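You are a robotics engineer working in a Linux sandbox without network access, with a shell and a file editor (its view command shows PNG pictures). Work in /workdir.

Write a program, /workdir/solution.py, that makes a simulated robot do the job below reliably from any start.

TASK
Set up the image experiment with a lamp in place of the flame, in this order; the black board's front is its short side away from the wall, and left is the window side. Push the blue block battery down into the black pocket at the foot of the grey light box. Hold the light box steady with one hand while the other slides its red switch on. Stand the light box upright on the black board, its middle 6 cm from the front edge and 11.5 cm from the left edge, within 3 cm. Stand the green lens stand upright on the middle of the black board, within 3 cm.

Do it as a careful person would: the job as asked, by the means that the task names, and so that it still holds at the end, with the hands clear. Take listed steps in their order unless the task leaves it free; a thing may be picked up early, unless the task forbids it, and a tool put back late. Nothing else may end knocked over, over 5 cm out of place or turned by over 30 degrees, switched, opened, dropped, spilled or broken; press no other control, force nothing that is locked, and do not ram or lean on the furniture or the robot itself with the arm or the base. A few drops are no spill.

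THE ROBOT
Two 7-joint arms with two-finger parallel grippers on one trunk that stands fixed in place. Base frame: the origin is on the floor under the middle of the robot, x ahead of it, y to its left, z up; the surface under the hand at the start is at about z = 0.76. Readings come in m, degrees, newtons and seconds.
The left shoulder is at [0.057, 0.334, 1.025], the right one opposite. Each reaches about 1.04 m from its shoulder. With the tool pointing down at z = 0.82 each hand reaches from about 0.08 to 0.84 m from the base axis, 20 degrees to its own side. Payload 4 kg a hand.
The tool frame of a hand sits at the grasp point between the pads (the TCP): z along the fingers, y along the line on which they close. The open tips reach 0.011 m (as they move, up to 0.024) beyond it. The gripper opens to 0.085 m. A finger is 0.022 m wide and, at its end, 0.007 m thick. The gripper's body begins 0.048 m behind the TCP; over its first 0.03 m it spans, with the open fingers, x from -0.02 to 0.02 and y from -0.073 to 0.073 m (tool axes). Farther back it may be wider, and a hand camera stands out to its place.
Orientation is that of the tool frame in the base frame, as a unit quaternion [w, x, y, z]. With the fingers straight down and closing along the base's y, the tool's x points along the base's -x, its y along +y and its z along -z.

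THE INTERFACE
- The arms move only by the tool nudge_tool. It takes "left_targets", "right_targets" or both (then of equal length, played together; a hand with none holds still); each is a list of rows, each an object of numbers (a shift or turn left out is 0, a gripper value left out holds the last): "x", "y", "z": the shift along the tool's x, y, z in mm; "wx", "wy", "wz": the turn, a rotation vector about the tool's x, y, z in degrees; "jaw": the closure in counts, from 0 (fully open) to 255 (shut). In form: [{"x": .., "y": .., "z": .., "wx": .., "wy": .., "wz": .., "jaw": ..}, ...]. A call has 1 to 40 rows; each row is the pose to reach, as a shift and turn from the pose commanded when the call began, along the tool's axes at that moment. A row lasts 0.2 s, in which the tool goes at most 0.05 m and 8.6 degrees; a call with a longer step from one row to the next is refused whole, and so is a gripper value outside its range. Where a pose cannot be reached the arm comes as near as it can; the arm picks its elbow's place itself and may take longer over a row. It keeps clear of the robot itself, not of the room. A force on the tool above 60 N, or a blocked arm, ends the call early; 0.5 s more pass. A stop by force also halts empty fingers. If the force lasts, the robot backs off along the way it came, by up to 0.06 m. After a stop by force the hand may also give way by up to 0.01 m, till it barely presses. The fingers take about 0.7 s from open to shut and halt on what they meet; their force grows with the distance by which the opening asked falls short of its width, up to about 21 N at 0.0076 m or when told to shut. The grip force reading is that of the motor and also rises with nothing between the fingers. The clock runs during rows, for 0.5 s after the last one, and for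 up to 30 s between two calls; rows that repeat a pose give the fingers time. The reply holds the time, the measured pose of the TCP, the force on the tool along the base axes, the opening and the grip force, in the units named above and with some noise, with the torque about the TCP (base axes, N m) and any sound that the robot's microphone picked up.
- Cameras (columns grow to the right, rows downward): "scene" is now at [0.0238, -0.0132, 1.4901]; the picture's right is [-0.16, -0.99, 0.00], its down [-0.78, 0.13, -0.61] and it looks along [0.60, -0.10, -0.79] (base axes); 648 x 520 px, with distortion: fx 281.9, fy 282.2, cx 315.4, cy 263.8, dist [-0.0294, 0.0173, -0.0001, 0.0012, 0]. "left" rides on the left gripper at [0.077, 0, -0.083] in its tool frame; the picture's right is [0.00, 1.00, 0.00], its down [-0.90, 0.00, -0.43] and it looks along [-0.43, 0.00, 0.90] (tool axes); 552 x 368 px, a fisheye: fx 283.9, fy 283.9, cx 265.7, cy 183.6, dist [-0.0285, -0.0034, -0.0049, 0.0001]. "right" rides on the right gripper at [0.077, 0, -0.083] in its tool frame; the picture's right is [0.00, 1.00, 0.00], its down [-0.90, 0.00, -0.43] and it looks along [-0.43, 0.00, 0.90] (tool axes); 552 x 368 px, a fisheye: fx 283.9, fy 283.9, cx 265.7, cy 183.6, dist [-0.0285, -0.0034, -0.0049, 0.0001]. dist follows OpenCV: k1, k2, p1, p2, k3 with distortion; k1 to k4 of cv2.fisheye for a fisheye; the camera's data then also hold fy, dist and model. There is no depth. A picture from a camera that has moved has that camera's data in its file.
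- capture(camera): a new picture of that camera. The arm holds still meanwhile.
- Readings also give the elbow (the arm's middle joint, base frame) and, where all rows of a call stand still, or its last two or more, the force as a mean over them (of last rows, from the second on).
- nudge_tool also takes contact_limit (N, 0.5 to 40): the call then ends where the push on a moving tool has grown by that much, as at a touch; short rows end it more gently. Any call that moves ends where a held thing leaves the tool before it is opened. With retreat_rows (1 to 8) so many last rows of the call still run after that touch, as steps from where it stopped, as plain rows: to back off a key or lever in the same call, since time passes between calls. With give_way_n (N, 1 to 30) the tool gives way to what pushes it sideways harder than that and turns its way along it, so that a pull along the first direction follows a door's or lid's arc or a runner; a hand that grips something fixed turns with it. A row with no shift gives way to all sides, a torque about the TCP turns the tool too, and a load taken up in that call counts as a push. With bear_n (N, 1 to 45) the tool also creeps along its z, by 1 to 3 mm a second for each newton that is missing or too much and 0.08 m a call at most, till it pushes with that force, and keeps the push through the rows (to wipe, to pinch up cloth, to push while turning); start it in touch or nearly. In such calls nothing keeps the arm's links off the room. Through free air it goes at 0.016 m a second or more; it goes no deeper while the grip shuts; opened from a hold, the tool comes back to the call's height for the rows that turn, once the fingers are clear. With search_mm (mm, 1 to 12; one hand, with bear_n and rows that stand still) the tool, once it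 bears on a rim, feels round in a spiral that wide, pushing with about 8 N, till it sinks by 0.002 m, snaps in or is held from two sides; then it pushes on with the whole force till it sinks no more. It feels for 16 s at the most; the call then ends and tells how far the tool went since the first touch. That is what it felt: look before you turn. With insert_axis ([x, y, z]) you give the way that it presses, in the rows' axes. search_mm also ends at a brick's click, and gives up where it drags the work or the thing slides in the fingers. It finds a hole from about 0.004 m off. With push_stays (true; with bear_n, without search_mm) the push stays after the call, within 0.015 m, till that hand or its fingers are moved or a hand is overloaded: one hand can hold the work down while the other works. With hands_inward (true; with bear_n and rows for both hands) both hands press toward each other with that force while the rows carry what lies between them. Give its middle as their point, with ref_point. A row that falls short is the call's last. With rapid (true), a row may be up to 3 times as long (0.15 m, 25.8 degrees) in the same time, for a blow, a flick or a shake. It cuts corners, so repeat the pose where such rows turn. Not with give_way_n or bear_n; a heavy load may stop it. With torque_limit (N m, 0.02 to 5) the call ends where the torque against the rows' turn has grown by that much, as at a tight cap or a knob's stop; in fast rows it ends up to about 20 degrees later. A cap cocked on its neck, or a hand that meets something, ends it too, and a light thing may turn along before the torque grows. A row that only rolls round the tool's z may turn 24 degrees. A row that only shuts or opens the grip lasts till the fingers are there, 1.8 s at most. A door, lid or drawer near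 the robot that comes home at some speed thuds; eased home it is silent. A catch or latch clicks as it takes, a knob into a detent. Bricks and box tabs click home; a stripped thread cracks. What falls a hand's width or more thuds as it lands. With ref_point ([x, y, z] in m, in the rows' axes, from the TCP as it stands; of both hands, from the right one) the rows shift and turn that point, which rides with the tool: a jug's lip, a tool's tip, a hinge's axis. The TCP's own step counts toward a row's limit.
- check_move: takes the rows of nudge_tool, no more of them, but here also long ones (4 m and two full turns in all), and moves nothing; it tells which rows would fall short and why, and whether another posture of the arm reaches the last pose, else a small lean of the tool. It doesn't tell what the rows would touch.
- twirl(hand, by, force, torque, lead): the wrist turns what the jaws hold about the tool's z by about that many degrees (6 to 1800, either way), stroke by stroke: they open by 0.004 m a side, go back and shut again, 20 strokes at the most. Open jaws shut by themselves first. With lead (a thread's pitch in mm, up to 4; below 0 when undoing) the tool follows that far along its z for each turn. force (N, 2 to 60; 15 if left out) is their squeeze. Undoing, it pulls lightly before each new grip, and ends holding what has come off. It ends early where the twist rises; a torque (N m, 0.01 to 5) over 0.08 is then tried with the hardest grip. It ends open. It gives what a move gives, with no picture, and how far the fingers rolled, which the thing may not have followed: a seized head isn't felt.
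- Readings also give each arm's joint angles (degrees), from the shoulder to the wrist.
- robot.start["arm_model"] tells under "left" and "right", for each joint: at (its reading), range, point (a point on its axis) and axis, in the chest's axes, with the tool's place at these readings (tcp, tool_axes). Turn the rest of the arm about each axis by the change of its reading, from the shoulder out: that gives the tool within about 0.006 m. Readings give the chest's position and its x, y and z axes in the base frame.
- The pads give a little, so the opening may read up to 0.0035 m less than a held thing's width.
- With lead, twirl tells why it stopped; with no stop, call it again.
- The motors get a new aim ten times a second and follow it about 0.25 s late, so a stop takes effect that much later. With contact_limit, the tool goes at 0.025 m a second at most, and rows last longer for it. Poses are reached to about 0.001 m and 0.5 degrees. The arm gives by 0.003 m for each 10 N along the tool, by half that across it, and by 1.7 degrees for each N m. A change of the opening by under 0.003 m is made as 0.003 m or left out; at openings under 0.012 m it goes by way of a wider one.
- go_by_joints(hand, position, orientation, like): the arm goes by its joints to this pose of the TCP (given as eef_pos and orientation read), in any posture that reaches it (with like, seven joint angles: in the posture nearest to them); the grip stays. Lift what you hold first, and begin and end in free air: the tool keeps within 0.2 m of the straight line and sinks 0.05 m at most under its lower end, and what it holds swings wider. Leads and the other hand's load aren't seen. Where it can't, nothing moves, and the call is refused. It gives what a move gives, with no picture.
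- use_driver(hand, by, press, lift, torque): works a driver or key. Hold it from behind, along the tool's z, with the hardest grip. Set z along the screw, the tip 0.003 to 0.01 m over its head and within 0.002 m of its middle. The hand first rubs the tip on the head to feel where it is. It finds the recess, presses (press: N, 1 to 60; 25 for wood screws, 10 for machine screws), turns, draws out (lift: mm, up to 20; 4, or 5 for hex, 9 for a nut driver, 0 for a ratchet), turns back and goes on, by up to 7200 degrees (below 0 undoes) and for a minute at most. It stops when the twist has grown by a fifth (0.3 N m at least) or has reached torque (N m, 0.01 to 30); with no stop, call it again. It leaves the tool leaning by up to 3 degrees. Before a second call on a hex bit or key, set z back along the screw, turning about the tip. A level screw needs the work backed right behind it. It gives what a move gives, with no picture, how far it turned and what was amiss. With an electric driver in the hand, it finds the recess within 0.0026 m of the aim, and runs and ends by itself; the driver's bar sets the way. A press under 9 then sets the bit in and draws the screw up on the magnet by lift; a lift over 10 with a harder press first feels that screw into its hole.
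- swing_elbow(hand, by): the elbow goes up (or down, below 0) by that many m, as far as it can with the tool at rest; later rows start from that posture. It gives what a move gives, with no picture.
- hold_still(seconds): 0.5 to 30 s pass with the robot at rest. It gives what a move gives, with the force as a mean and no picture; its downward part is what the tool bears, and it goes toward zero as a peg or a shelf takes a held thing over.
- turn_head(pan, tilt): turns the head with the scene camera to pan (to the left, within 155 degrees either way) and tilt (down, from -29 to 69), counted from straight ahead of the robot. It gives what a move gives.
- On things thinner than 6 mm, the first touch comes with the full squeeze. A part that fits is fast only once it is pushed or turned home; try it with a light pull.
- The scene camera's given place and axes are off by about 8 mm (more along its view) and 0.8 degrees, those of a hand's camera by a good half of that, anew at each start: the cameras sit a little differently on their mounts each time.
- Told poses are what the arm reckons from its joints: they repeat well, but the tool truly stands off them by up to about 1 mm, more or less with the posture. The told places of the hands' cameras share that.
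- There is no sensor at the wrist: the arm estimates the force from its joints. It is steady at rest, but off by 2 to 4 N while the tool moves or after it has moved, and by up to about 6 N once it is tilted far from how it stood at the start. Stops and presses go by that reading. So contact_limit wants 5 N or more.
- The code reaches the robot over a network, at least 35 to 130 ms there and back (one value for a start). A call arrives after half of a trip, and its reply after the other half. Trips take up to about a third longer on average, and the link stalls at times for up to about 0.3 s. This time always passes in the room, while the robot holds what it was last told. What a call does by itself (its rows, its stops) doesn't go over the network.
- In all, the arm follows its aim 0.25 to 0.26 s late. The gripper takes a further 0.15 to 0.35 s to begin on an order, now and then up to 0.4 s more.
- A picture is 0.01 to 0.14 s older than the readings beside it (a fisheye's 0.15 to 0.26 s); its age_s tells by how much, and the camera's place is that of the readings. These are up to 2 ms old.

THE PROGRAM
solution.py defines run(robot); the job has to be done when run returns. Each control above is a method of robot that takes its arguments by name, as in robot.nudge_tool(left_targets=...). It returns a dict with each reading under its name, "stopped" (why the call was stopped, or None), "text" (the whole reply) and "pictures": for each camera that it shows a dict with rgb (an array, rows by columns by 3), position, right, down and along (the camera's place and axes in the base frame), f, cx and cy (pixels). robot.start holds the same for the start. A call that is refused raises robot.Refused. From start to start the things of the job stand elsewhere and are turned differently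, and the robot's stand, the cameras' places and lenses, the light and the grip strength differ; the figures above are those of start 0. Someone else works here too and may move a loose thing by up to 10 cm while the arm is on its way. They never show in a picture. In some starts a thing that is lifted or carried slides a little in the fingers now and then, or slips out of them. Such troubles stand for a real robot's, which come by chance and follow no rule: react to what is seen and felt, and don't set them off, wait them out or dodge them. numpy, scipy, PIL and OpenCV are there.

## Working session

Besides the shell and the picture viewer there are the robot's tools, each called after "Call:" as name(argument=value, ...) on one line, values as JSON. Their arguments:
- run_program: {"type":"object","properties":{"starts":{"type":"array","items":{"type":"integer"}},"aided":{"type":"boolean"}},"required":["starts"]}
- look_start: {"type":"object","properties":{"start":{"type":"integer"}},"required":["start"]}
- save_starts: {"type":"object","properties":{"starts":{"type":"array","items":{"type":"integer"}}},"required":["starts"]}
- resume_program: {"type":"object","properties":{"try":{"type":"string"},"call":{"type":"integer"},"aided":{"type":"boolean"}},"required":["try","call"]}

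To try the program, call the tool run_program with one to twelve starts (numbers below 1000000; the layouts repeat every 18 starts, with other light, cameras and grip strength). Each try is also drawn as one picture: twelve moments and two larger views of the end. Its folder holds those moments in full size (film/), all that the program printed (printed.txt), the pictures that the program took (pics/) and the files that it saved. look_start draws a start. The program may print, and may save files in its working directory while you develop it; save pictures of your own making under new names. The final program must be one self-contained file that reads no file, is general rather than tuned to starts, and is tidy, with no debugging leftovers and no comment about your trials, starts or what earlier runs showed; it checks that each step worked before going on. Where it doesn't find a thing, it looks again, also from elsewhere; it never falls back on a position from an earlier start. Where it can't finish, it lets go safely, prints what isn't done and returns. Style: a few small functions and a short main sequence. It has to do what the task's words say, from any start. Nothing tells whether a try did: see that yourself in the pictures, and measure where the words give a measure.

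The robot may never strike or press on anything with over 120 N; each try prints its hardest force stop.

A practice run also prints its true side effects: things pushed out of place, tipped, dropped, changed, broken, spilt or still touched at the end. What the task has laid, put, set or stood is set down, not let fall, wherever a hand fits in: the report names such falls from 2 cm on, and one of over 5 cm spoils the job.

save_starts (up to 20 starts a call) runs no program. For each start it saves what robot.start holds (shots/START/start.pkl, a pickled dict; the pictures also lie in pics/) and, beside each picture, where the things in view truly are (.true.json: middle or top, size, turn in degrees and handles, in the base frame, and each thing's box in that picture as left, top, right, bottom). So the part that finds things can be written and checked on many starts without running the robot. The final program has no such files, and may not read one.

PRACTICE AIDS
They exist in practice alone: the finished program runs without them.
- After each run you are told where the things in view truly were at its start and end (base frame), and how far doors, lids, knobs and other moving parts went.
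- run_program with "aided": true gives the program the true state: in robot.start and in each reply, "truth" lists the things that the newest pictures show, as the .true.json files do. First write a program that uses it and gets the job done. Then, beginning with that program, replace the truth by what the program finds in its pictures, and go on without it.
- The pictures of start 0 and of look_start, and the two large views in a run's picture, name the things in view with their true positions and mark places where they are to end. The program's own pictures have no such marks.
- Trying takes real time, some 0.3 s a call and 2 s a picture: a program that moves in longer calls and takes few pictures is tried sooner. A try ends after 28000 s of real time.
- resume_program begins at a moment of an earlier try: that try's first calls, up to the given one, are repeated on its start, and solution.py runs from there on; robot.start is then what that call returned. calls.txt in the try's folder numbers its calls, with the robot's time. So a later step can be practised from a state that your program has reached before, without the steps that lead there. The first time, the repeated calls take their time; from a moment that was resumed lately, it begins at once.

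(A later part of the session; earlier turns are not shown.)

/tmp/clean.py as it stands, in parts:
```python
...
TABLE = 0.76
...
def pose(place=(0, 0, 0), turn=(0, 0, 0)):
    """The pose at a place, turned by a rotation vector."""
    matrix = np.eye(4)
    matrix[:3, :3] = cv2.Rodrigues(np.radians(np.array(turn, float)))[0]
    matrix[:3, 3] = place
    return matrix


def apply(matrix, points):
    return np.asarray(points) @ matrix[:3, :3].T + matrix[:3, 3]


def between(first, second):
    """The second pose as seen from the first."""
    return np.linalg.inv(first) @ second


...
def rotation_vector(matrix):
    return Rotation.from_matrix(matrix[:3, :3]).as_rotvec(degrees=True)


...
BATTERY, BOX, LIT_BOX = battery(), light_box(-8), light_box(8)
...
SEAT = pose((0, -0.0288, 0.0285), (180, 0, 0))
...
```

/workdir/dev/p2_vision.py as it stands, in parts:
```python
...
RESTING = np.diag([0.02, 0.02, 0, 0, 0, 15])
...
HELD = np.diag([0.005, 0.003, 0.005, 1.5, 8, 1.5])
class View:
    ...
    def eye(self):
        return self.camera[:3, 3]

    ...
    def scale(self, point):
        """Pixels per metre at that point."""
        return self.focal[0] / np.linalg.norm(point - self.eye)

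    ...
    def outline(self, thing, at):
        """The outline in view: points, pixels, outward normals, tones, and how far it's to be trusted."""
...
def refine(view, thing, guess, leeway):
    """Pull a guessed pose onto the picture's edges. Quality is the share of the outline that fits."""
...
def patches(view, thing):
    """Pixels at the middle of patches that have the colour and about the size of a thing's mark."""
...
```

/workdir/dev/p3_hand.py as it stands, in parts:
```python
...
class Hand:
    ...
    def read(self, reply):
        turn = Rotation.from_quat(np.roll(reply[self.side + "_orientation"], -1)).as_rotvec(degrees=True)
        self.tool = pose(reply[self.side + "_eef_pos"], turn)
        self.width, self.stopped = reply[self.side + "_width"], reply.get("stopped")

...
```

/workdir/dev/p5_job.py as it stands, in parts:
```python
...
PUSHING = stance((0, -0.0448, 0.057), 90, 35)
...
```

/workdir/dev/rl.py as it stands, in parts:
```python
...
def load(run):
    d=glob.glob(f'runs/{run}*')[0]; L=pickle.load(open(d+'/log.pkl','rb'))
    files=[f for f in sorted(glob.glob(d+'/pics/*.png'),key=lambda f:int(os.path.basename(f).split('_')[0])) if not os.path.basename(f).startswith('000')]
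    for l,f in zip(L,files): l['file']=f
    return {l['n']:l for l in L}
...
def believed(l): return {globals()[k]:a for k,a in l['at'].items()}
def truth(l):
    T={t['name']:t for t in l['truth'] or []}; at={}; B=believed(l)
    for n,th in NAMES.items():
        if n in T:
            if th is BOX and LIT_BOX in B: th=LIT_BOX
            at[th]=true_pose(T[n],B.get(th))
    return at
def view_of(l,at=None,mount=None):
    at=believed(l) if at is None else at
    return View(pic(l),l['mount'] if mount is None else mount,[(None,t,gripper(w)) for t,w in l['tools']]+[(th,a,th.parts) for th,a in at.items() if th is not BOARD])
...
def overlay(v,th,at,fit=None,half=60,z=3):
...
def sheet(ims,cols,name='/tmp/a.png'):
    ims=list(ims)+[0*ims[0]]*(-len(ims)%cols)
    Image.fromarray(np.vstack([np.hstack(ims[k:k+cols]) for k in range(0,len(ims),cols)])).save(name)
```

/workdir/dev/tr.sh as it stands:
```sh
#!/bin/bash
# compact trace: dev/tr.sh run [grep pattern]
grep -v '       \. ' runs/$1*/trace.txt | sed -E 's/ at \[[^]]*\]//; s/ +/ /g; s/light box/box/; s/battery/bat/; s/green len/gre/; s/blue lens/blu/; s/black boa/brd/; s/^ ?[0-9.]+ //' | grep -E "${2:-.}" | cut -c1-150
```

```bash
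cd /workdir; dev/tr.sh 013_start3 'TROUBLE|PLAN|CHECK|STEP|NONE|calib'; echo; grep -B44 -m1 'feel_into_pocket False' runs/013_start3/trace.txt | head -1; grep -n 'hold\|track' runs/013_start3/trace.txt | sed -n '12,24p' | cut -c1-140
```

```text
#4 spot pic 1 q0.29 blu stand NONE
#7 spot pic 2 q0.23 blu stand NONE
#10 spot pic 3 q0.27 blu stand NONE
#13 spot pic 4 q0.00 blu stand NONE
#41 calib [-4.2 -2. -1.1] [-0.32 0.63 -0.6 ] pic 12 q0.92 gre yaw 90 tilt 0 ERR [0 1 0] y0 t0
#65 calib [-2.3 -2.1 -5.8] [-0.4 -0.08 0.49] pic 18 q0.86 box yaw -79 tilt 0 ERR [2 0 0] y-0 t0
#65 ==== STEP calibrate_cameras True failures 0 real 90 s cpu 17
#73 CHECK bat_is_in False
#84 PLAN bat right w26 [ 438 127 790 -118 0] [ 360 -30 790 -180 0]
#114 PLAN bat right w26 [381 -29 804 1 -55] [339 -30 788 0 35]
#145 PLAN box left w60 [574 210 854 191 0] [420 130 854 180 0]
#252 CHECK feel_into_pocket False
#262 CHECK bat_is_in False
#270 PLAN bat right w26 [343 71 789 1 25] [343 -30 789 0 25]
#352 CHECK feel_into_pocket True
#357 CHECK bat_is_in True
#357 ==== STEP insert_bat True failures 1 real 366 s cpu 35
#363 CHECK switch_is_on False
#391 CHECK switch_is_on True
#396 CHECK arrow_glows True
#396 ==== STEP switch_on True failures 0 real 419 s cpu 39
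#406 PLAN box right w60 [ 423 132 854 -180 -5] [ 640 -73 869 -177 -5]
#441 ==== STEP place_box True failures 0 real 468 s cpu 42
#450 PLAN gres stand right w58 [ 546 -250 845 -180 -30] [ 789 -60 860 -177 -30]
#489 ==== STEP place_lens True failures 0 real 518 s cpu 50
#495 CHECK bat_is_in True
#507 ==== STEP check_all True failures 0 real 551 s cpu 64

373.3 #209       . nu r [381.8 132.3 841.2] h-1 p26 w26.3 [-0.7, -0.4, -0.8] [ 60  42 -13  93  49  47  75] stopped in row 7 (right hand): the force on the tool changed by as much as was asked; the commanded pose now lies on the row's line, as far along as the tool go
119:295.9 #151 track pic 38 q0.92 light box at [562 207 818] yaw -79 tilt 0 ERR [1 0 0] y-0 t0
122:301.3 #155 track pic 39 q0.63 light box at [562 207 818] yaw -78 tilt 0 ERR [1 0 0] y1 t0
125:305.7 #159 hold [ 0  0 94] pic 40 q0.87 light box at [562 206 830] yaw -79 tilt 1 ERR [1 0 0] y0 t1
128:308.9 #162 hold [ 0  0 94] pic 41 q0.87 light box at [506 163 831] yaw -79 tilt 1 ERR [ 0 -1  0] y0 t1
130:311.8 #165 hold [ 0  0 94] pic 42 q0.85 light box at [450 136 830] yaw -79 tilt 1 ERR [1 0 0] y0 t1
132:314.4 #168 hold [ 0  0 94] pic 43 q0.83 light box at [407 123 830] yaw -90 tilt 0 ERR [ 0 -1  0] y-0 t-1
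144:338.2 #181 track pic 45 q0.73 battery at [356 -30 769] yaw -89 tilt 90 ERR [0 0 0] y1 t-0
148:343.8 #185 track pic 46 q0.77 battery at [357 -30 769] yaw -90 tilt 90 ERR [1 0 0] y-0 t-0
151:347.6 #189 hold [ 4  0 32] pic 47 q0.69 battery at [357 -30 781] yaw -89 tilt 95 ERR [2 0 0] y-0 t5
154:351.4 #192 hold [ 4  0 32] pic 48 q0.99 battery at [336  13 794] yaw -89 tilt 146 ERR [0 0 1] y-0 t5
156:354.7 #195 hold [ 4  0 32] pic 49 q0.98 battery at [341  69 797] yaw -89 tilt 180 ERR [-1  0  2] y1 t5
159:358.3 #199 track pic 50 q0.57 light box at [406 133 818] yaw -90 tilt 0 ERR [0 2 0] y0 t0
160:359.6 #201 hold [ 4  1 32] pic 51 q0.99 battery at [336  72 818] yaw -89 tilt 176 ERR [0 1 0] y1 t1
```

```bash
cd /workdir; dev/tr.sh 013_start5 'TROUBLE|PLAN|CHECK|STEP|NONE|calib|REFUSED'; echo; grep -B5 -A3 -m2 'TROUBLE' runs/013_start5/trace.txt | cut -c1-260
```

```text
#26 calib [ 3.2 3.3 -1.9] [-0.19 0.42 0.07] pic 7 q0.91 gre yaw -57 tilt 0 ERR [0 1 0] y0 t0
#50 calib [ 4.2 -0.7 7.6] [ 0.09 -0.17 -0.58] pic 13 q0.84 box yaw -152 tilt 0 ERR [2 0 0] y-0 t0
#50 ==== STEP calibrate_cameras True failures 0 real 64 s cpu 11
#58 CHECK bat_is_in False
#65 PLAN bat right w26 [ 504 71 790 -268 0] [ 360 -30 790 -180 0]
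#95 PLAN bat right w26 [383 -27 804 0 -55] [339 -30 788 0 35]
#126 PLAN box left w60 [560 238 854 118 0] [420 130 854 180 0]
#174 TROUBLE in carry the right hand didn't arrive (out of reach) q0.00
#180 spot pic 43 q0.42 blu stand NONE
#186 CHECK bat_is_in False
#194 PLAN bat right w26 [344 51 788 3 15] [347 -30 788 0 15]
#258 CHECK feel_into_pocket True
#263 CHECK bat_is_in True
#263 ==== STEP insert_bat True failures 1 real 280 s cpu 26
#266 spot pic 63 q0.00 blu stand NONE
#272 CHECK switch_is_on False
#300 CHECK switch_is_on True
#305 CHECK arrow_glows True
#305 ==== STEP switch_on True failures 0 real 336 s cpu 30
#315 PLAN box right w60 [ 421 129 854 -180 -15] [ 663 5 869 -181 -15]
#353 ==== STEP place_box True failures 0 real 397 s cpu 35
#362 PLAN gres stand right w58 [ 560 -169 845 -147 -45] [ 813 7 860 -181 -45]
#403 ==== STEP place_lens True failures 0 real 457 s cpu 46
#414 spot pic 100 q0.49 box NONE
#417 spot pic 101 q0.00 box NONE
#420 REFUSED go_by_joints it found no way there; nothing moved
#422 TROUBLE in find the right hand didn't arrive (out of reach) q0.00
#425 spot pic 103 q0.00 box NONE
#425 REFUSED go_by_joints it found no way there; nothing moved
#426 REFUSED nudge_tool row 1 steps farther than a row can; nothing moved
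#429 spot pic 104 q0.00 box NONE
#429 REFUSED go_by_joints it found no way there; nothing moved
#430 REFUSED nudge_tool row 1 steps farther than a row can; nothing moved
#433 spot pic 105 q0.46 gres stand NONE
#440 spot pic 107 q0.45 box NONE
#443 spot pic 108 q0.00 box NONE
#450 spot pic 110 q0.50 box NONE
#453 spot pic 111 q0.00 box NONE
#459 CHECK bat_is_in True
#471 ==== STEP check_all True failures 3 real 616 s cpu 106

308.0 #170 hold [ 4  1 32] pic 41 q0.71 battery at [359 -26 782] yaw -88 tilt 95 ERR [1 1 1] y0 t5
308.0 #170 route 8
311.2 #171       . nu r [331.   14.9 829.1] h0 p13 w26.4 [0.7, -1.4, -2.3] [ 88  35  40 115 157 -30 -35] 
312.3 #173 hold [ 4  1 32] pic 42 q0.88 battery at [335  16 797] yaw -89 tilt 163 ERR [0 0 1] y0 t5
313.9 #174       . nu r [326.7  48.6 826.8] h0 p19 w26.4 [-0.2, 0.4, -2.2] [ 98  40  47 113 154 -29 -39] right hand out of reach, approached as far as the arm can: row 4 (row 4: the arm would meet the robot's body; short by 0.006 m and 5.0 degrees)
313.9 #174 TROUBLE in carry the right hand didn't arrive (out of reach) q0.00
316.1 #175       . nu r [326.5  48.6 817.2] h0 p19 w26.4 [-0.1, -0.8, 1.1] [ 96  41  45 113 154 -27 -39] stopped in row 8 (right hand): the force on the tool changed by as much as was asked; the commanded pose now lies on the row's line, as far along as the to
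317.3 #176       . nu r [326.5  48.6 817.2] h0 p19 w51.2 [-0.1, -0.6, 0.4] [ 96  41  45 113 154 -27 -39] 
319.1 #177       . nu r [325.8  47.9 989.7] h0 p19 w51.2 [-0.2, -1.4, -3.7] [115  33  76 101 158 -57 -36] 
--
782.8 #418       . go r [ 516.1  110.  1023.5] h-80 p-30 w82.8 [-2.5, -1.4, 1.2] [ 26  38  -8  65 -24  67  75] 
783.9 #420 spot pic 102 q0.54 light box at [987 297 790] yaw -156 tilt 90 ERR [337 292 -43] y-65 t90
783.9 #420 REFUSED go_by_joints it found no way there; nothing moved
791.6 #421       . nu r [829.8 186.5 995.6] h-130 p-47 w82.8 [-1.2, -0.4, -0.4] [ 29  75   9   1 -27  60  24] right hand out of reach, approached as far as the arm can: row 11 (row 11: joint 4 at its end (1 is at the shoulder); short by 0.032 m and 5.0 degrees
793.0 #422       . nu r [836.3 187.5 988.4] h-131 p-48 w82.8 [-2.4, 0.0, 0.3] [ 29  75  10   2 -27  58  24] right hand out of reach, approached as far as the arm can: row 1 (row 1: joint 4 at its end (1 is at the shoulder); short by 0.018 m and 2.0 degrees)
793.0 #422 TROUBLE in find the right hand didn't arrive (out of reach) q0.00
798.6 #423       . go r [ 362.2  -40.4 1053.3] h0 p20 w82.8 [0.4, 1.1, -0.7] [ 55   7   0 101  19  61 117] 
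799.7 #425 spot pic 103 q0.87 black boa at [815   7 768] yaw -1 tilt 0 ERR [ 2  1 -1] y1 t0
799.7 #425 spot pic 103 q0.00 light box NONE
```

```bash
cd /workdir; awk '/hold .* pic 51/,/CHECK feel/' runs/013_start3/trace.txt | grep -A0 'stopped\|hold' | cut -c1-85 | head -24; echo; awk '/PLAN bat.* \[ *343/,/CHECK feel/' runs/013_start3/trace.txt | tail -22 | cut -c1-125
```

```text
359.6 #201 hold [ 4  1 32] pic 51 q0.99 battery at [336  72 818] yaw -89 tilt 176 ERR
--
365.6 #203       . nu r [380.1 132.9 841.3] h-1 p26 w26.3 [-0.6, -0.9, 0.5] [ 60  42 
--
369.5 #206       . nu r [378.6 132.7 841.5] h-1 p26 w26.3 [0.1, -0.3, 0.0] [ 60  42 -
--
373.3 #209       . nu r [381.8 132.3 841.2] h-1 p26 w26.3 [-0.7, -0.4, -0.8] [ 60  42
--
376.8 #212       . nu r [379.5 134.6 844.1] h-1 p26 w26.3 [-0.4, -1.1, 0.6] [ 60  42 
--
380.1 #215       . nu r [380.  130.5 841.4] h-1 p27 w26.3 [-0.5, -1.0, 0.0] [ 60  42 
--
383.5 #218       . nu r [378.6 134.8 844. ] h-0 p26 w26.3 [-0.2, -0.4, 0.3] [ 60  42 
--
386.9 #221       . nu r [381.2 134.8 843.8] h-1 p27 w26.3 [0.3, -0.8, 0.5] [ 60  43 -
--
390.5 #224       . nu r [378.6 130.4 841.7] h-1 p27 w26.3 [0.1, -0.8, -0.2] [ 60  42 
--
394.6 #227       . nu r [381.5 130.8 841.3] h-1 p27 w26.3 [-0.4, -1.1, 0.9] [ 60  42 
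--
398.0 #230       . nu r [377.1 132.1 845.1] h-1 p26 w26.3 [-0.2, -0.7, -0.2] [ 60  42
--
402.1 #233       . nu r [382.6 132.4 841.2] h-1 p26 w26.3 [-0.5, -0.5, 0.9] [ 60  43 
--

524.2 #332       . nu r [380.8 132.  848.4] h1 p29 w26.3 [0.0, -0.5, -1.6] [ 61  41 -14  96  54  46  71] 
526.1 #333       . nu r [381.2 132.5 842.5] h1 p29 w26.3 [-0.2, -0.6, 0.6] [ 61  42 -14  96  54  46  70] stopped in row 7 (ri
527.1 #334       . nu r [381.  132.3 849.1] h1 p29 w26.3 [0.4, -0.5, -2.0] [ 61  41 -14  96  54  47  71] 
527.9 #335       . nu r [379.7 133.9 847.7] h1 p29 w26.3 [0.2, -1.1, -0.8] [ 61  42 -14  95  54  47  71] 
529.8 #336       . nu r [379.  134.9 842.4] h1 p29 w26.3 [-0.9, -0.3, 0.7] [ 61  42 -14  95  54  46  70] stopped in row 6 (ri
530.7 #337       . nu r [379.4 133.7 848.9] h1 p29 w26.3 [0.0, -0.3, -1.5] [ 61  41 -14  95  54  47  71] 
531.5 #338       . nu r [379.2 130.9 848.2] h0 p29 w26.3 [0.5, 0.3, -0.8] [ 61  42 -14  95  54  48  71] 
533.6 #339       . nu r [379.5 130.4 841. ] h1 p29 w26.3 [0.4, -0.3, 1.2] [ 61  42 -14  96  55  46  70] stopped in row 7 (rig
534.6 #340       . nu r [379.2 130.2 849. ] h1 p29 w26.3 [0.5, -0.9, -1.1] [ 61  41 -14  96  54  47  70] 
535.3 #341       . nu r [377.8 134.3 848.6] h1 p29 w26.3 [1.4, -1.4, 0.0] [ 61  41 -14  95  54  47  71] 
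537.3 #342       . nu r [377.9 134.7 842.5] h1 p29 w26.3 [0.6, -1.2, 1.3] [ 61  42 -14  96  54  46  70] stopped in row 7 (rig
538.2 #343       . nu r [378.  133.8 849.2] h0 p29 w26.3 [0.3, -0.9, -1.2] [ 61  41 -14  95  54  47  71] 
539.0 #344       . nu r [381.  134.1 848.5] h0 p29 w26.3 [-0.7, -0.7, -0.3] [ 60  42 -14  95  54  47  71] 
541.0 #345       . nu r [380.6 135.1 842.4] h1 p29 w26.3 [-0.1, -0.4, 1.7] [ 61  42 -14  95  54  46  70] stopped in row 7 (ri
541.9 #346       . nu r [380.7 133.9 848.5] h0 p29 w26.3 [0.0, -0.6, -0.7] [ 60  42 -14  95  54  47  71] 
542.9 #347       . nu r [377.8 131.  848.5] h1 p29 w26.3 [0.3, 0.2, -0.4] [ 61  41 -14  96  54  47  71] 
544.9 #348       . nu r [378.1 130.8 841.1] h1 p29 w26.3 [0.0, -0.1, 1.7] [ 61  42 -14  96  55  46  70] stopped in row 7 (rig
545.9 #349       . nu r [378.3 130.  848.9] h1 p29 w26.3 [0.3, -0.3, -1.4] [ 60  41 -14  96  54  47  70] 
546.6 #350       . nu r [380.6 130.2 848.8] h1 p29 w26.3 [-0.4, -0.4, -0.5] [ 60  41 -14  96  54  46  70] 
548.8 #351       . nu r [380.9 130.  832.1] h1 p29 w26.3 [0.1, -0.4, 0.2] [ 61  43 -13  96  56  45  69] 
551.4 #352       . nu r [381.5 130.8 819.5] h0 p29 w26.3 [-1.8, -2.4, 10.4] [ 62  44 -12  97  57  44  66] 
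551.4 #352 CHECK feel_into_pocket True
```

```bash
cd /workdir; awk '/#95 PLAN/,/#171 /' runs/013_start5/trace.txt | grep '\. go r\|#15[0-9] .* r \|#16[0-9] .* r ' | cut -c1-130; cat > /tmp/t.py <<'E'
exec(open('dev/rl.py').read())
L=load('013_start5'); ims=[]
for n in (99,100,105,107,110,112):
    l=L[n]; T=truth(l); v=view_of(l,T)
    th=LIT_BOX if LIT_BOX in T else BOX
    if th not in T: print(n,'no'); continue
    v=view_of(l,{k:a for k,a in T.items() if k is not th and k is not BATTERY}); a=T[th]
    f=refine(v,LIT_BOX,a,RESTING)
    half=int(0.1*v.scale(apply(a,th.middle))); ims.append(cv2.resize(overlay(v,LIT_BOX,f.pose,f,half=half,z=200/half),(400,400)))
sheet(ims,3)
E
python /tmp/t.py
```

```text
190.9 #96       . go r [382.1 -27.1 990.4] h0 p-55 w51.2 [0.0, 1.4, 3.5] [ 13  64 -47  49   0 117 126] 
220.0 #119       . go r [302.7 -30.4 990. ] h-0 p20 w51.2 [0.9, -0.2, -0.8] [ 74   8  10 113  21  53 104] 
233.2 #123       . go r [579.3 127.2 989.8] h100 p30 w51.2 [-2.4, 0.6, 1.5] [ 33  48  10  51 -38  75 -98] 
242.1 #127       . go r [ 320.3 -400.  1050.1] h-180 p-0 w51.2 [1.4, 0.8, -1.5] [-32  -4 -15 110  -1  74  17] 
283.4 #155       . go r [335.5 129.7 990.1] h-0 p20 w51.2 [-0.6, -1.3, -2.6] [ 70  28   1  84  21  63 102] 
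295.5 #158       . go r [384.2 -28.8 989.4] h0 p-55 w51.2 [-1.8, 1.3, 4.2] [  14   61  -39   50  175 -117  -49] 
296.9 #159       . nu r [384.6 -28.7 864.5] h1 p-55 w51.2 [-1.6, 0.4, 3.8] [  22   67  -16   54  167 -108  -32] 
297.7 #160       . nu r [384.8 -28.8 864.8] h1 p-55 w51.2 [-1.6, -0.3, 4.7] [  22   67  -16   54  167 -108  -32] 
299.8 #163       . nu r [387.4 -27.2 854.3] h1 p-55 w51.2 [-2.1, 0.8, 5.6] [  23   68  -13   53  166 -108  -31] 
303.2 #164       . nu r [386.8 -26.6 784.4] h1 p-55 w51.2 [0.4, 0.1, 4.9] [  26   74   -5   52  161 -104  -24] 
305.7 #167       . nu r [387.1 -26.8 785.2] h1 p-55 w26.4 [0.3, 0.2, 5.2] [  26   73   -5   52  161 -104  -24] 
306.9 #168       . nu r [387.  -26.7 796.8] h1 p-55 w26.4 [-1.4, 0.4, 1.9] [  26   72   -5   53  161 -105  -24] 
```

View /tmp/a.png

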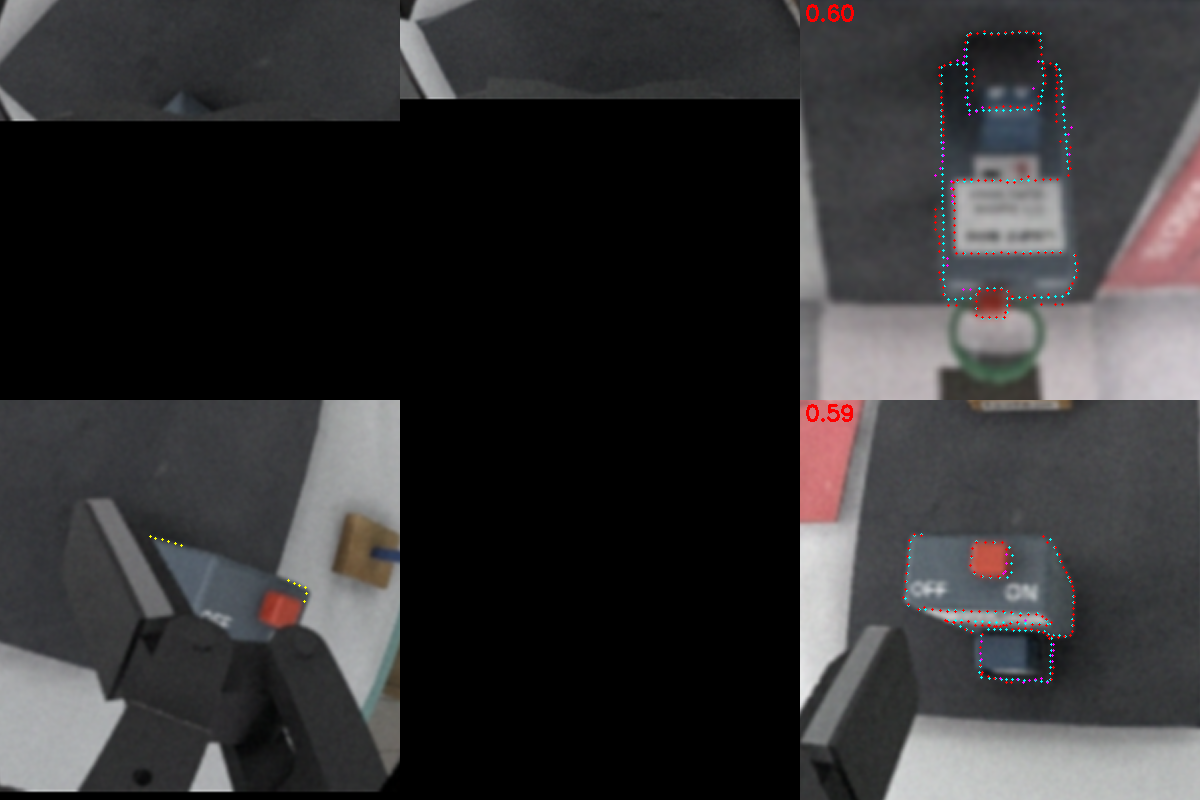

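```bash
cd /workdir; awk '/STEP place_lens/,/STEP check_all/' runs/013_start5/trace.txt | grep 'light box' | cut -c1-130; cat > /tmp/t.py <<'E'
exec(open('dev/rl.py').read())
L=load('013_start5'); ims=[]
for n in (97,98,102,104):
    l=L[n]; B=believed(L[n+1]); v=view_of(l,{})
    im=np.uint8(np.clip(v.image*200,0,255))
    if LIT_BOX in B:
        for p in v.outline(LIT_BOX,B[LIT_BOX])[1]: cv2.circle(im,tuple(p.round().astype(int).tolist()),0,(255,255,0),-1)
    for p in patches(v,LIT_BOX): cv2.circle(im,tuple(p.round().astype(int).tolist()),6,(0,255,0),1)
    ims.append(im)
sheet(ims,2)
E
python /tmp/t.py
```

```text
741.3 #406 spot pic 98 q0.66 light box at [842 153 789] yaw -92 tilt 90 ERR [192 148 -44] y-1 t90
753.6 #410 spot pic 99 q0.43 light box at [788 230 790] yaw 177 tilt 90 ERR [138 225 -43] y-92 t90
764.4 #414 spot pic 100 q0.49 light box NONE
776.8 #417 spot pic 101 q0.00 light box NONE
783.9 #420 spot pic 102 q0.54 light box at [987 297 790] yaw -156 tilt 90 ERR [337 292 -43] y-65 t90
799.7 #425 spot pic 103 q0.00 light box NONE
810.9 #429 spot pic 104 q0.00 light box NONE
822.6 #433 spot pic 105 q0.57 light box at [719 175 778] yaw 146 tilt 107 ERR [ 69 170 -55] y-123 t107
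841.8 #440 spot pic 107 q0.45 light box NONE
849.0 #443 spot pic 108 q0.00 light box NONE
855.0 #446 spot pic 109 q0.56 light box at [861 281 790] yaw -157 tilt 90 ERR [211 276 -43] y-66 t90
861.8 #450 spot pic 110 q0.50 light box NONE
879.3 #453 spot pic 111 q0.00 light box NONE
884.8 #456 spot pic 112 q0.59 light box at [648   7 833] yaw -91 tilt 0 ERR [-2  2  0] y-0 t0
907.3 #459 spot pic 113 q0.63 light box at [649   7 833] yaw -91 tilt 0 ERR [-1  2  0] y-0 t0
939.3 #465 spot pic 115 q0.62 light box at [649   6 833] yaw -91 tilt 0 ERR [-1  1  0] y0 t0
```

View /tmp/a.png

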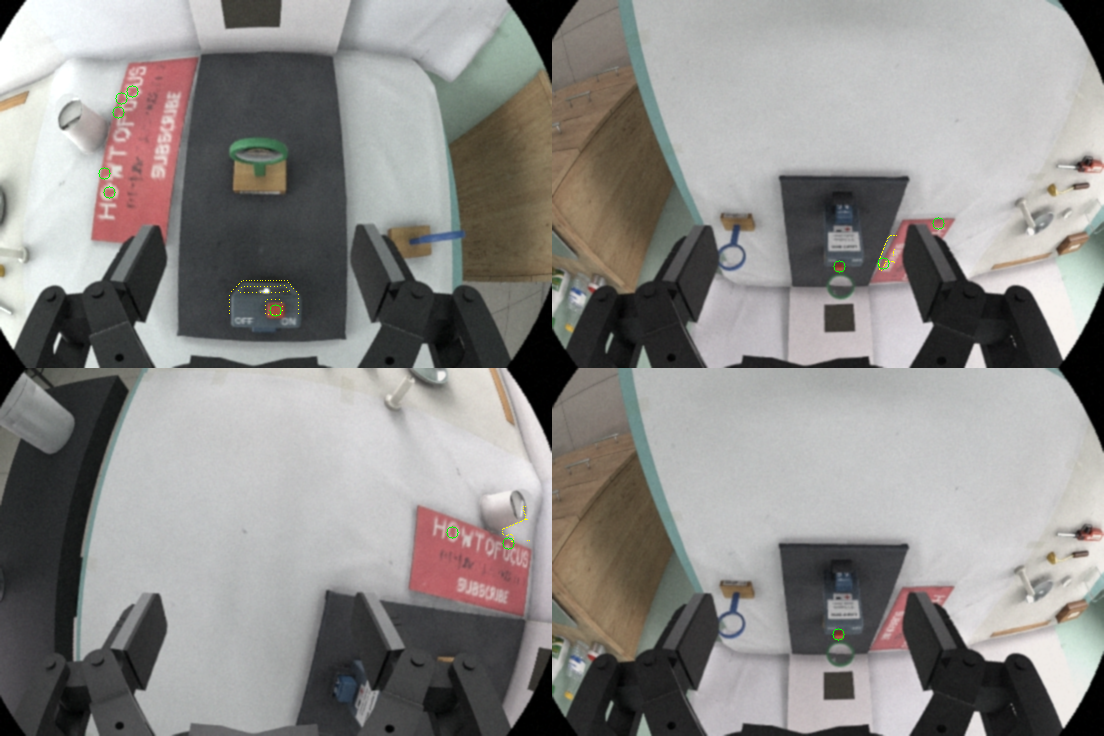

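```bash
cd /workdir; cat > dev/probe.py <<'E'
exec(open('dev/rl.py').read())
import re
for run in sys.argv[1:]:
    L=load(run); lines=open(glob.glob(f'runs/{run}*')[0]+'/trace.txt').read().split('\n')
    for k,ln in enumerate(lines):
        if 'CHECK feel_into' not in ln: continue
        j=max(i for i in range(k) if ' hold ' in lines[i]); n=int(re.search(r'pic (\d+)',lines[j]).group(1))
        l=L[n]; tool=l['tools'][1][0]; B=believed(l); v=view_of(l)
        fit=refine(v,BATTERY,B[BATTERY],np.kron(np.eye(2),tool[:3,:3])@HELD).pose
        l['at']['BATTERY']=fit; T=truth(l); box=T[BOX]
        print(run[1:],'pic',n,'box err',((B[BOX]-box)[:3,3]*1000).round(1),'%.1f'%rotation_vector(between(box,B[BOX]))[2],'bat err',((fit-T[BATTERY])[:3,3]*1000).round(1),rotation_vector(fit@np.linalg.inv(T[BATTERY])).round(1),ln[-5:])
        out=[]
        g=between(fit,tool); R=(B[BOX]@SEAT@g)[:3,:3]
        for i in range(j+1,k):
            m=re.search(r'nu r \[([^]]*)\]',lines[i])
            if not m: continue
            p=np.array(m.group(1).split(),float)/1000
            if p[2]>0.8465 or p[2]<0.826: continue
            t=np.eye(4); t[:3,:3]=R; t[:3,3]=p
            end=apply(t@between(tool,T[BATTERY]),(0,0,0.0212))
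            d=apply(np.linalg.inv(box),end)-SEAT[:3,3]
            out.append('(%.1f,%.1f|%.1f)'%(d[0]*1000,d[1]*1000,(end[2]-TABLE)*1000))
        print('   ',' '.join(out))
    if run==sys.argv[1]: print([t for t in l['truth'] if 'well' in t['name'] or t['name']=='block battery'])
E
python dev/probe.py 013_start3 013_start2 013_start4 013_start5 012_start0 012_start1; cat runs/01[23]*/trace.txt | grep '\. go' | sed -E 's/.*\] \[ *([^]]*)\] *$/\1/' | awk '{n++; if($6<0) f++; if($5>90||$5<-90) g++} END{print n,f,g}'
```

```text
13_start3 pic 51 box err [-0.3  1.9  0. ] 0.2 bat err [-0.4  0.7  0.4] [0.5 1.4 0.8] False
    (-1.4,1.1|28.8) (-1.2,-0.4|29.0) (-0.8,2.8|28.7) (-3.1,0.5|31.6) (1.0,1.0|28.9) (-3.3,-0.4|31.5) (-3.3,2.2|31.3) (1.1,-0.4|29.2) (0.7,2.5|28.8) (-0.6,-1.9|32.6) (-0.9,3.6|28.7) (-3.6,-2.5|32.8) (-3.4,3.4|31.6) (-0.2,-2.2|32.9) (0.6,3.8|28.8) (-5.0,0.4|31.3) (2.7,0.1|31.2)
13_start3 pic 69 box err [0.  1.9 0. ] 0.1 bat err [ 0.  -0.2  0.3] [ 0.  -6.4 -0.1]  True
    (-2.6,-2.0|30.5) (-2.3,-4.0|29.7) (-2.5,-0.6|30.8) (-4.9,-2.8|30.7) (-0.4,-2.3|29.3) (-4.7,-3.9|30.8) (-5.1,-1.2|30.7) (-0.8,-3.7|29.4) (-0.0,-0.9|20.4)
[{'name': 'block battery', 'centre': [0.336, 0.072, 0.82], 'size': [0.026, 0.018, 0.048], 'yaw': -90.0, 'tilt': 169, 'foot_top_z': [0.794, 0.845]}, {'name': 'light box battery well', 'top': [0.393, 0.131, 0.764], 'size': [0.03, 0.02], 'yaw': -90.0}]
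13_start2 pic 62 box err [ 2.1 -0.4  0. ] -0.2 bat err [ 0.7 -0.5  0.8] [-0.4  2.1 -0.8]  True
    (-0.9,2.1|28.2) (-0.1,0.6|28.4) (-0.7,3.9|20.9)
13_start4 pic 85 box err [-1.4 -0.   0. ] -0.1 bat err [-1.3 -0.2 -1.5] [0.  8.6 0.5]  True
    (-0.3,3.9|39.0) (-0.3,3.2|28.7)
13_start5 pic 61 box err [-1.6  1.6  0. ] 0.4 bat err [ 0.1  0.8 -0.8] [ 0.8 -1.9 -0.2]  True
    (-0.6,-2.7|30.2) (-0.2,-3.3|30.1) (-0.6,-0.8|21.1)
12_start0 pic 61 box err [-1.9  1.8  0. ] 0.2 bat err [-1.3  1.  -0.3] [ 0.5 -5.3  0.5]  True
    (-1.5,-6.7|28.6) (-1.4,-4.5|28.7) (-1.6,-7.7|28.7) (-1.7,-3.1|28.6) (-1.4,-9.4|28.6) (0.9,-6.7|28.7) (1.1,-4.6|19.7)
12_start1 pic 69 box err [ 0.7 -0.5  0. ] -0.4 bat err [ 2.2  0.2 -0.6] [ 0.  -2.9  0.2]  True
    (0.5,-3.8|19.9)
460 1 1
```

```bash
cd /workdir; cat > /tmp/t.py <<'E'
exec(open('dev/rl.py').read())
ims=[]
for run,ns in (('013_start3',(47,51,69)),('013_start4',(85,)),('013_start2',(62,)),('013_start5',(41,61)),('012_start0',(61,))):
    L=load(run)
    for n in ns:
        l=L[n]; tool=l['tools'][1][0]; B=believed(l); v=view_of(l)
        t=[t for t in l['truth'] if t['name']=='block battery'][0]
        nominal=tool@np.linalg.inv(between(SEAT,PUSHING))
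        lw=np.kron(np.eye(2),tool[:3,:3])
        f=refine(v,BATTERY,nominal,lw@np.diag([0.005,0.003,0.005,0,0,0])); g=refine(v,BATTERY,nominal,lw@HELD)
        tilt=lambda a:np.degrees(np.arccos(a[2,2]))
        print(run[2:],n,'true tilt',t['tilt'],'nominal %.0f'%tilt(nominal),'free %.0f q%.2f'%(tilt(g.pose),g.quality),((g.pose[:3,3]-t['centre'])*1000).round(1),'slid q%.2f'%f.quality,((f.pose[:3,3]-t['centre'])*1000).round(1),'nom',((nominal[:3,3]-t['centre'])*1000).round(1))
        ims.append(overlay(v,BATTERY,f.pose,f,half=60,z=2.5))
sheet(ims,4)
E
python /tmp/t.py
```

```text
3_start3 47 true tilt 90 nominal 90 free 79 q0.99 [-0.5  0.4 -1.8] slid q0.80 [-2.8 -0.2 -8.2] nom [ 1.3  0.1 -0.9]
3_start3 51 true tilt 175 nominal 175 free 177 q0.97 [-0.4  0.6  0.4] slid q0.95 [-1.7  0.5  0.8] nom [ 0.3 -0.1  0.7]
3_start3 69 true tilt 169 nominal 169 free 161 q0.98 [ 0.1 -0.2  0.3] slid q0.95 [-1.5 -0.3  0.5] nom [-0.5 -0.7  0.5]
3_start4 85 true tilt 169 nominal 169 free 168 q0.65 [-2.4 -0.2 -0.4] slid q0.78 [ 7.1  0.7 -3.1] nom [-0.7 -0.1 -2.1]
3_start2 62 true tilt 175 nominal 175 free 178 q0.80 [ 0.7 -0.4  0.8] slid q0.79 [-0.6 -0.4  1.2] nom [-0.5 -0.7  2.6]
3_start5 41 true tilt 90 nominal 90 free 95 q0.71 [0.6 0.5 0.6] slid q0.71 [0.7 0.4 1. ] nom [ 0.6 -0.2 -0.1]
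3_start5 61 true tilt 178 nominal 175 free 177 q0.71 [ 0.   0.9 -0.9] slid q0.70 [ 0.2  0.9 -1.1] nom [-1.2 -0.5  1.7]
2_start0 61 true tilt 179 nominal 180 free 174 q0.65 [-1.3  1.  -0.3] slid q0.65 [-0.9  1.1 -0.8] nom [-0.5  0.4  0.1]
```

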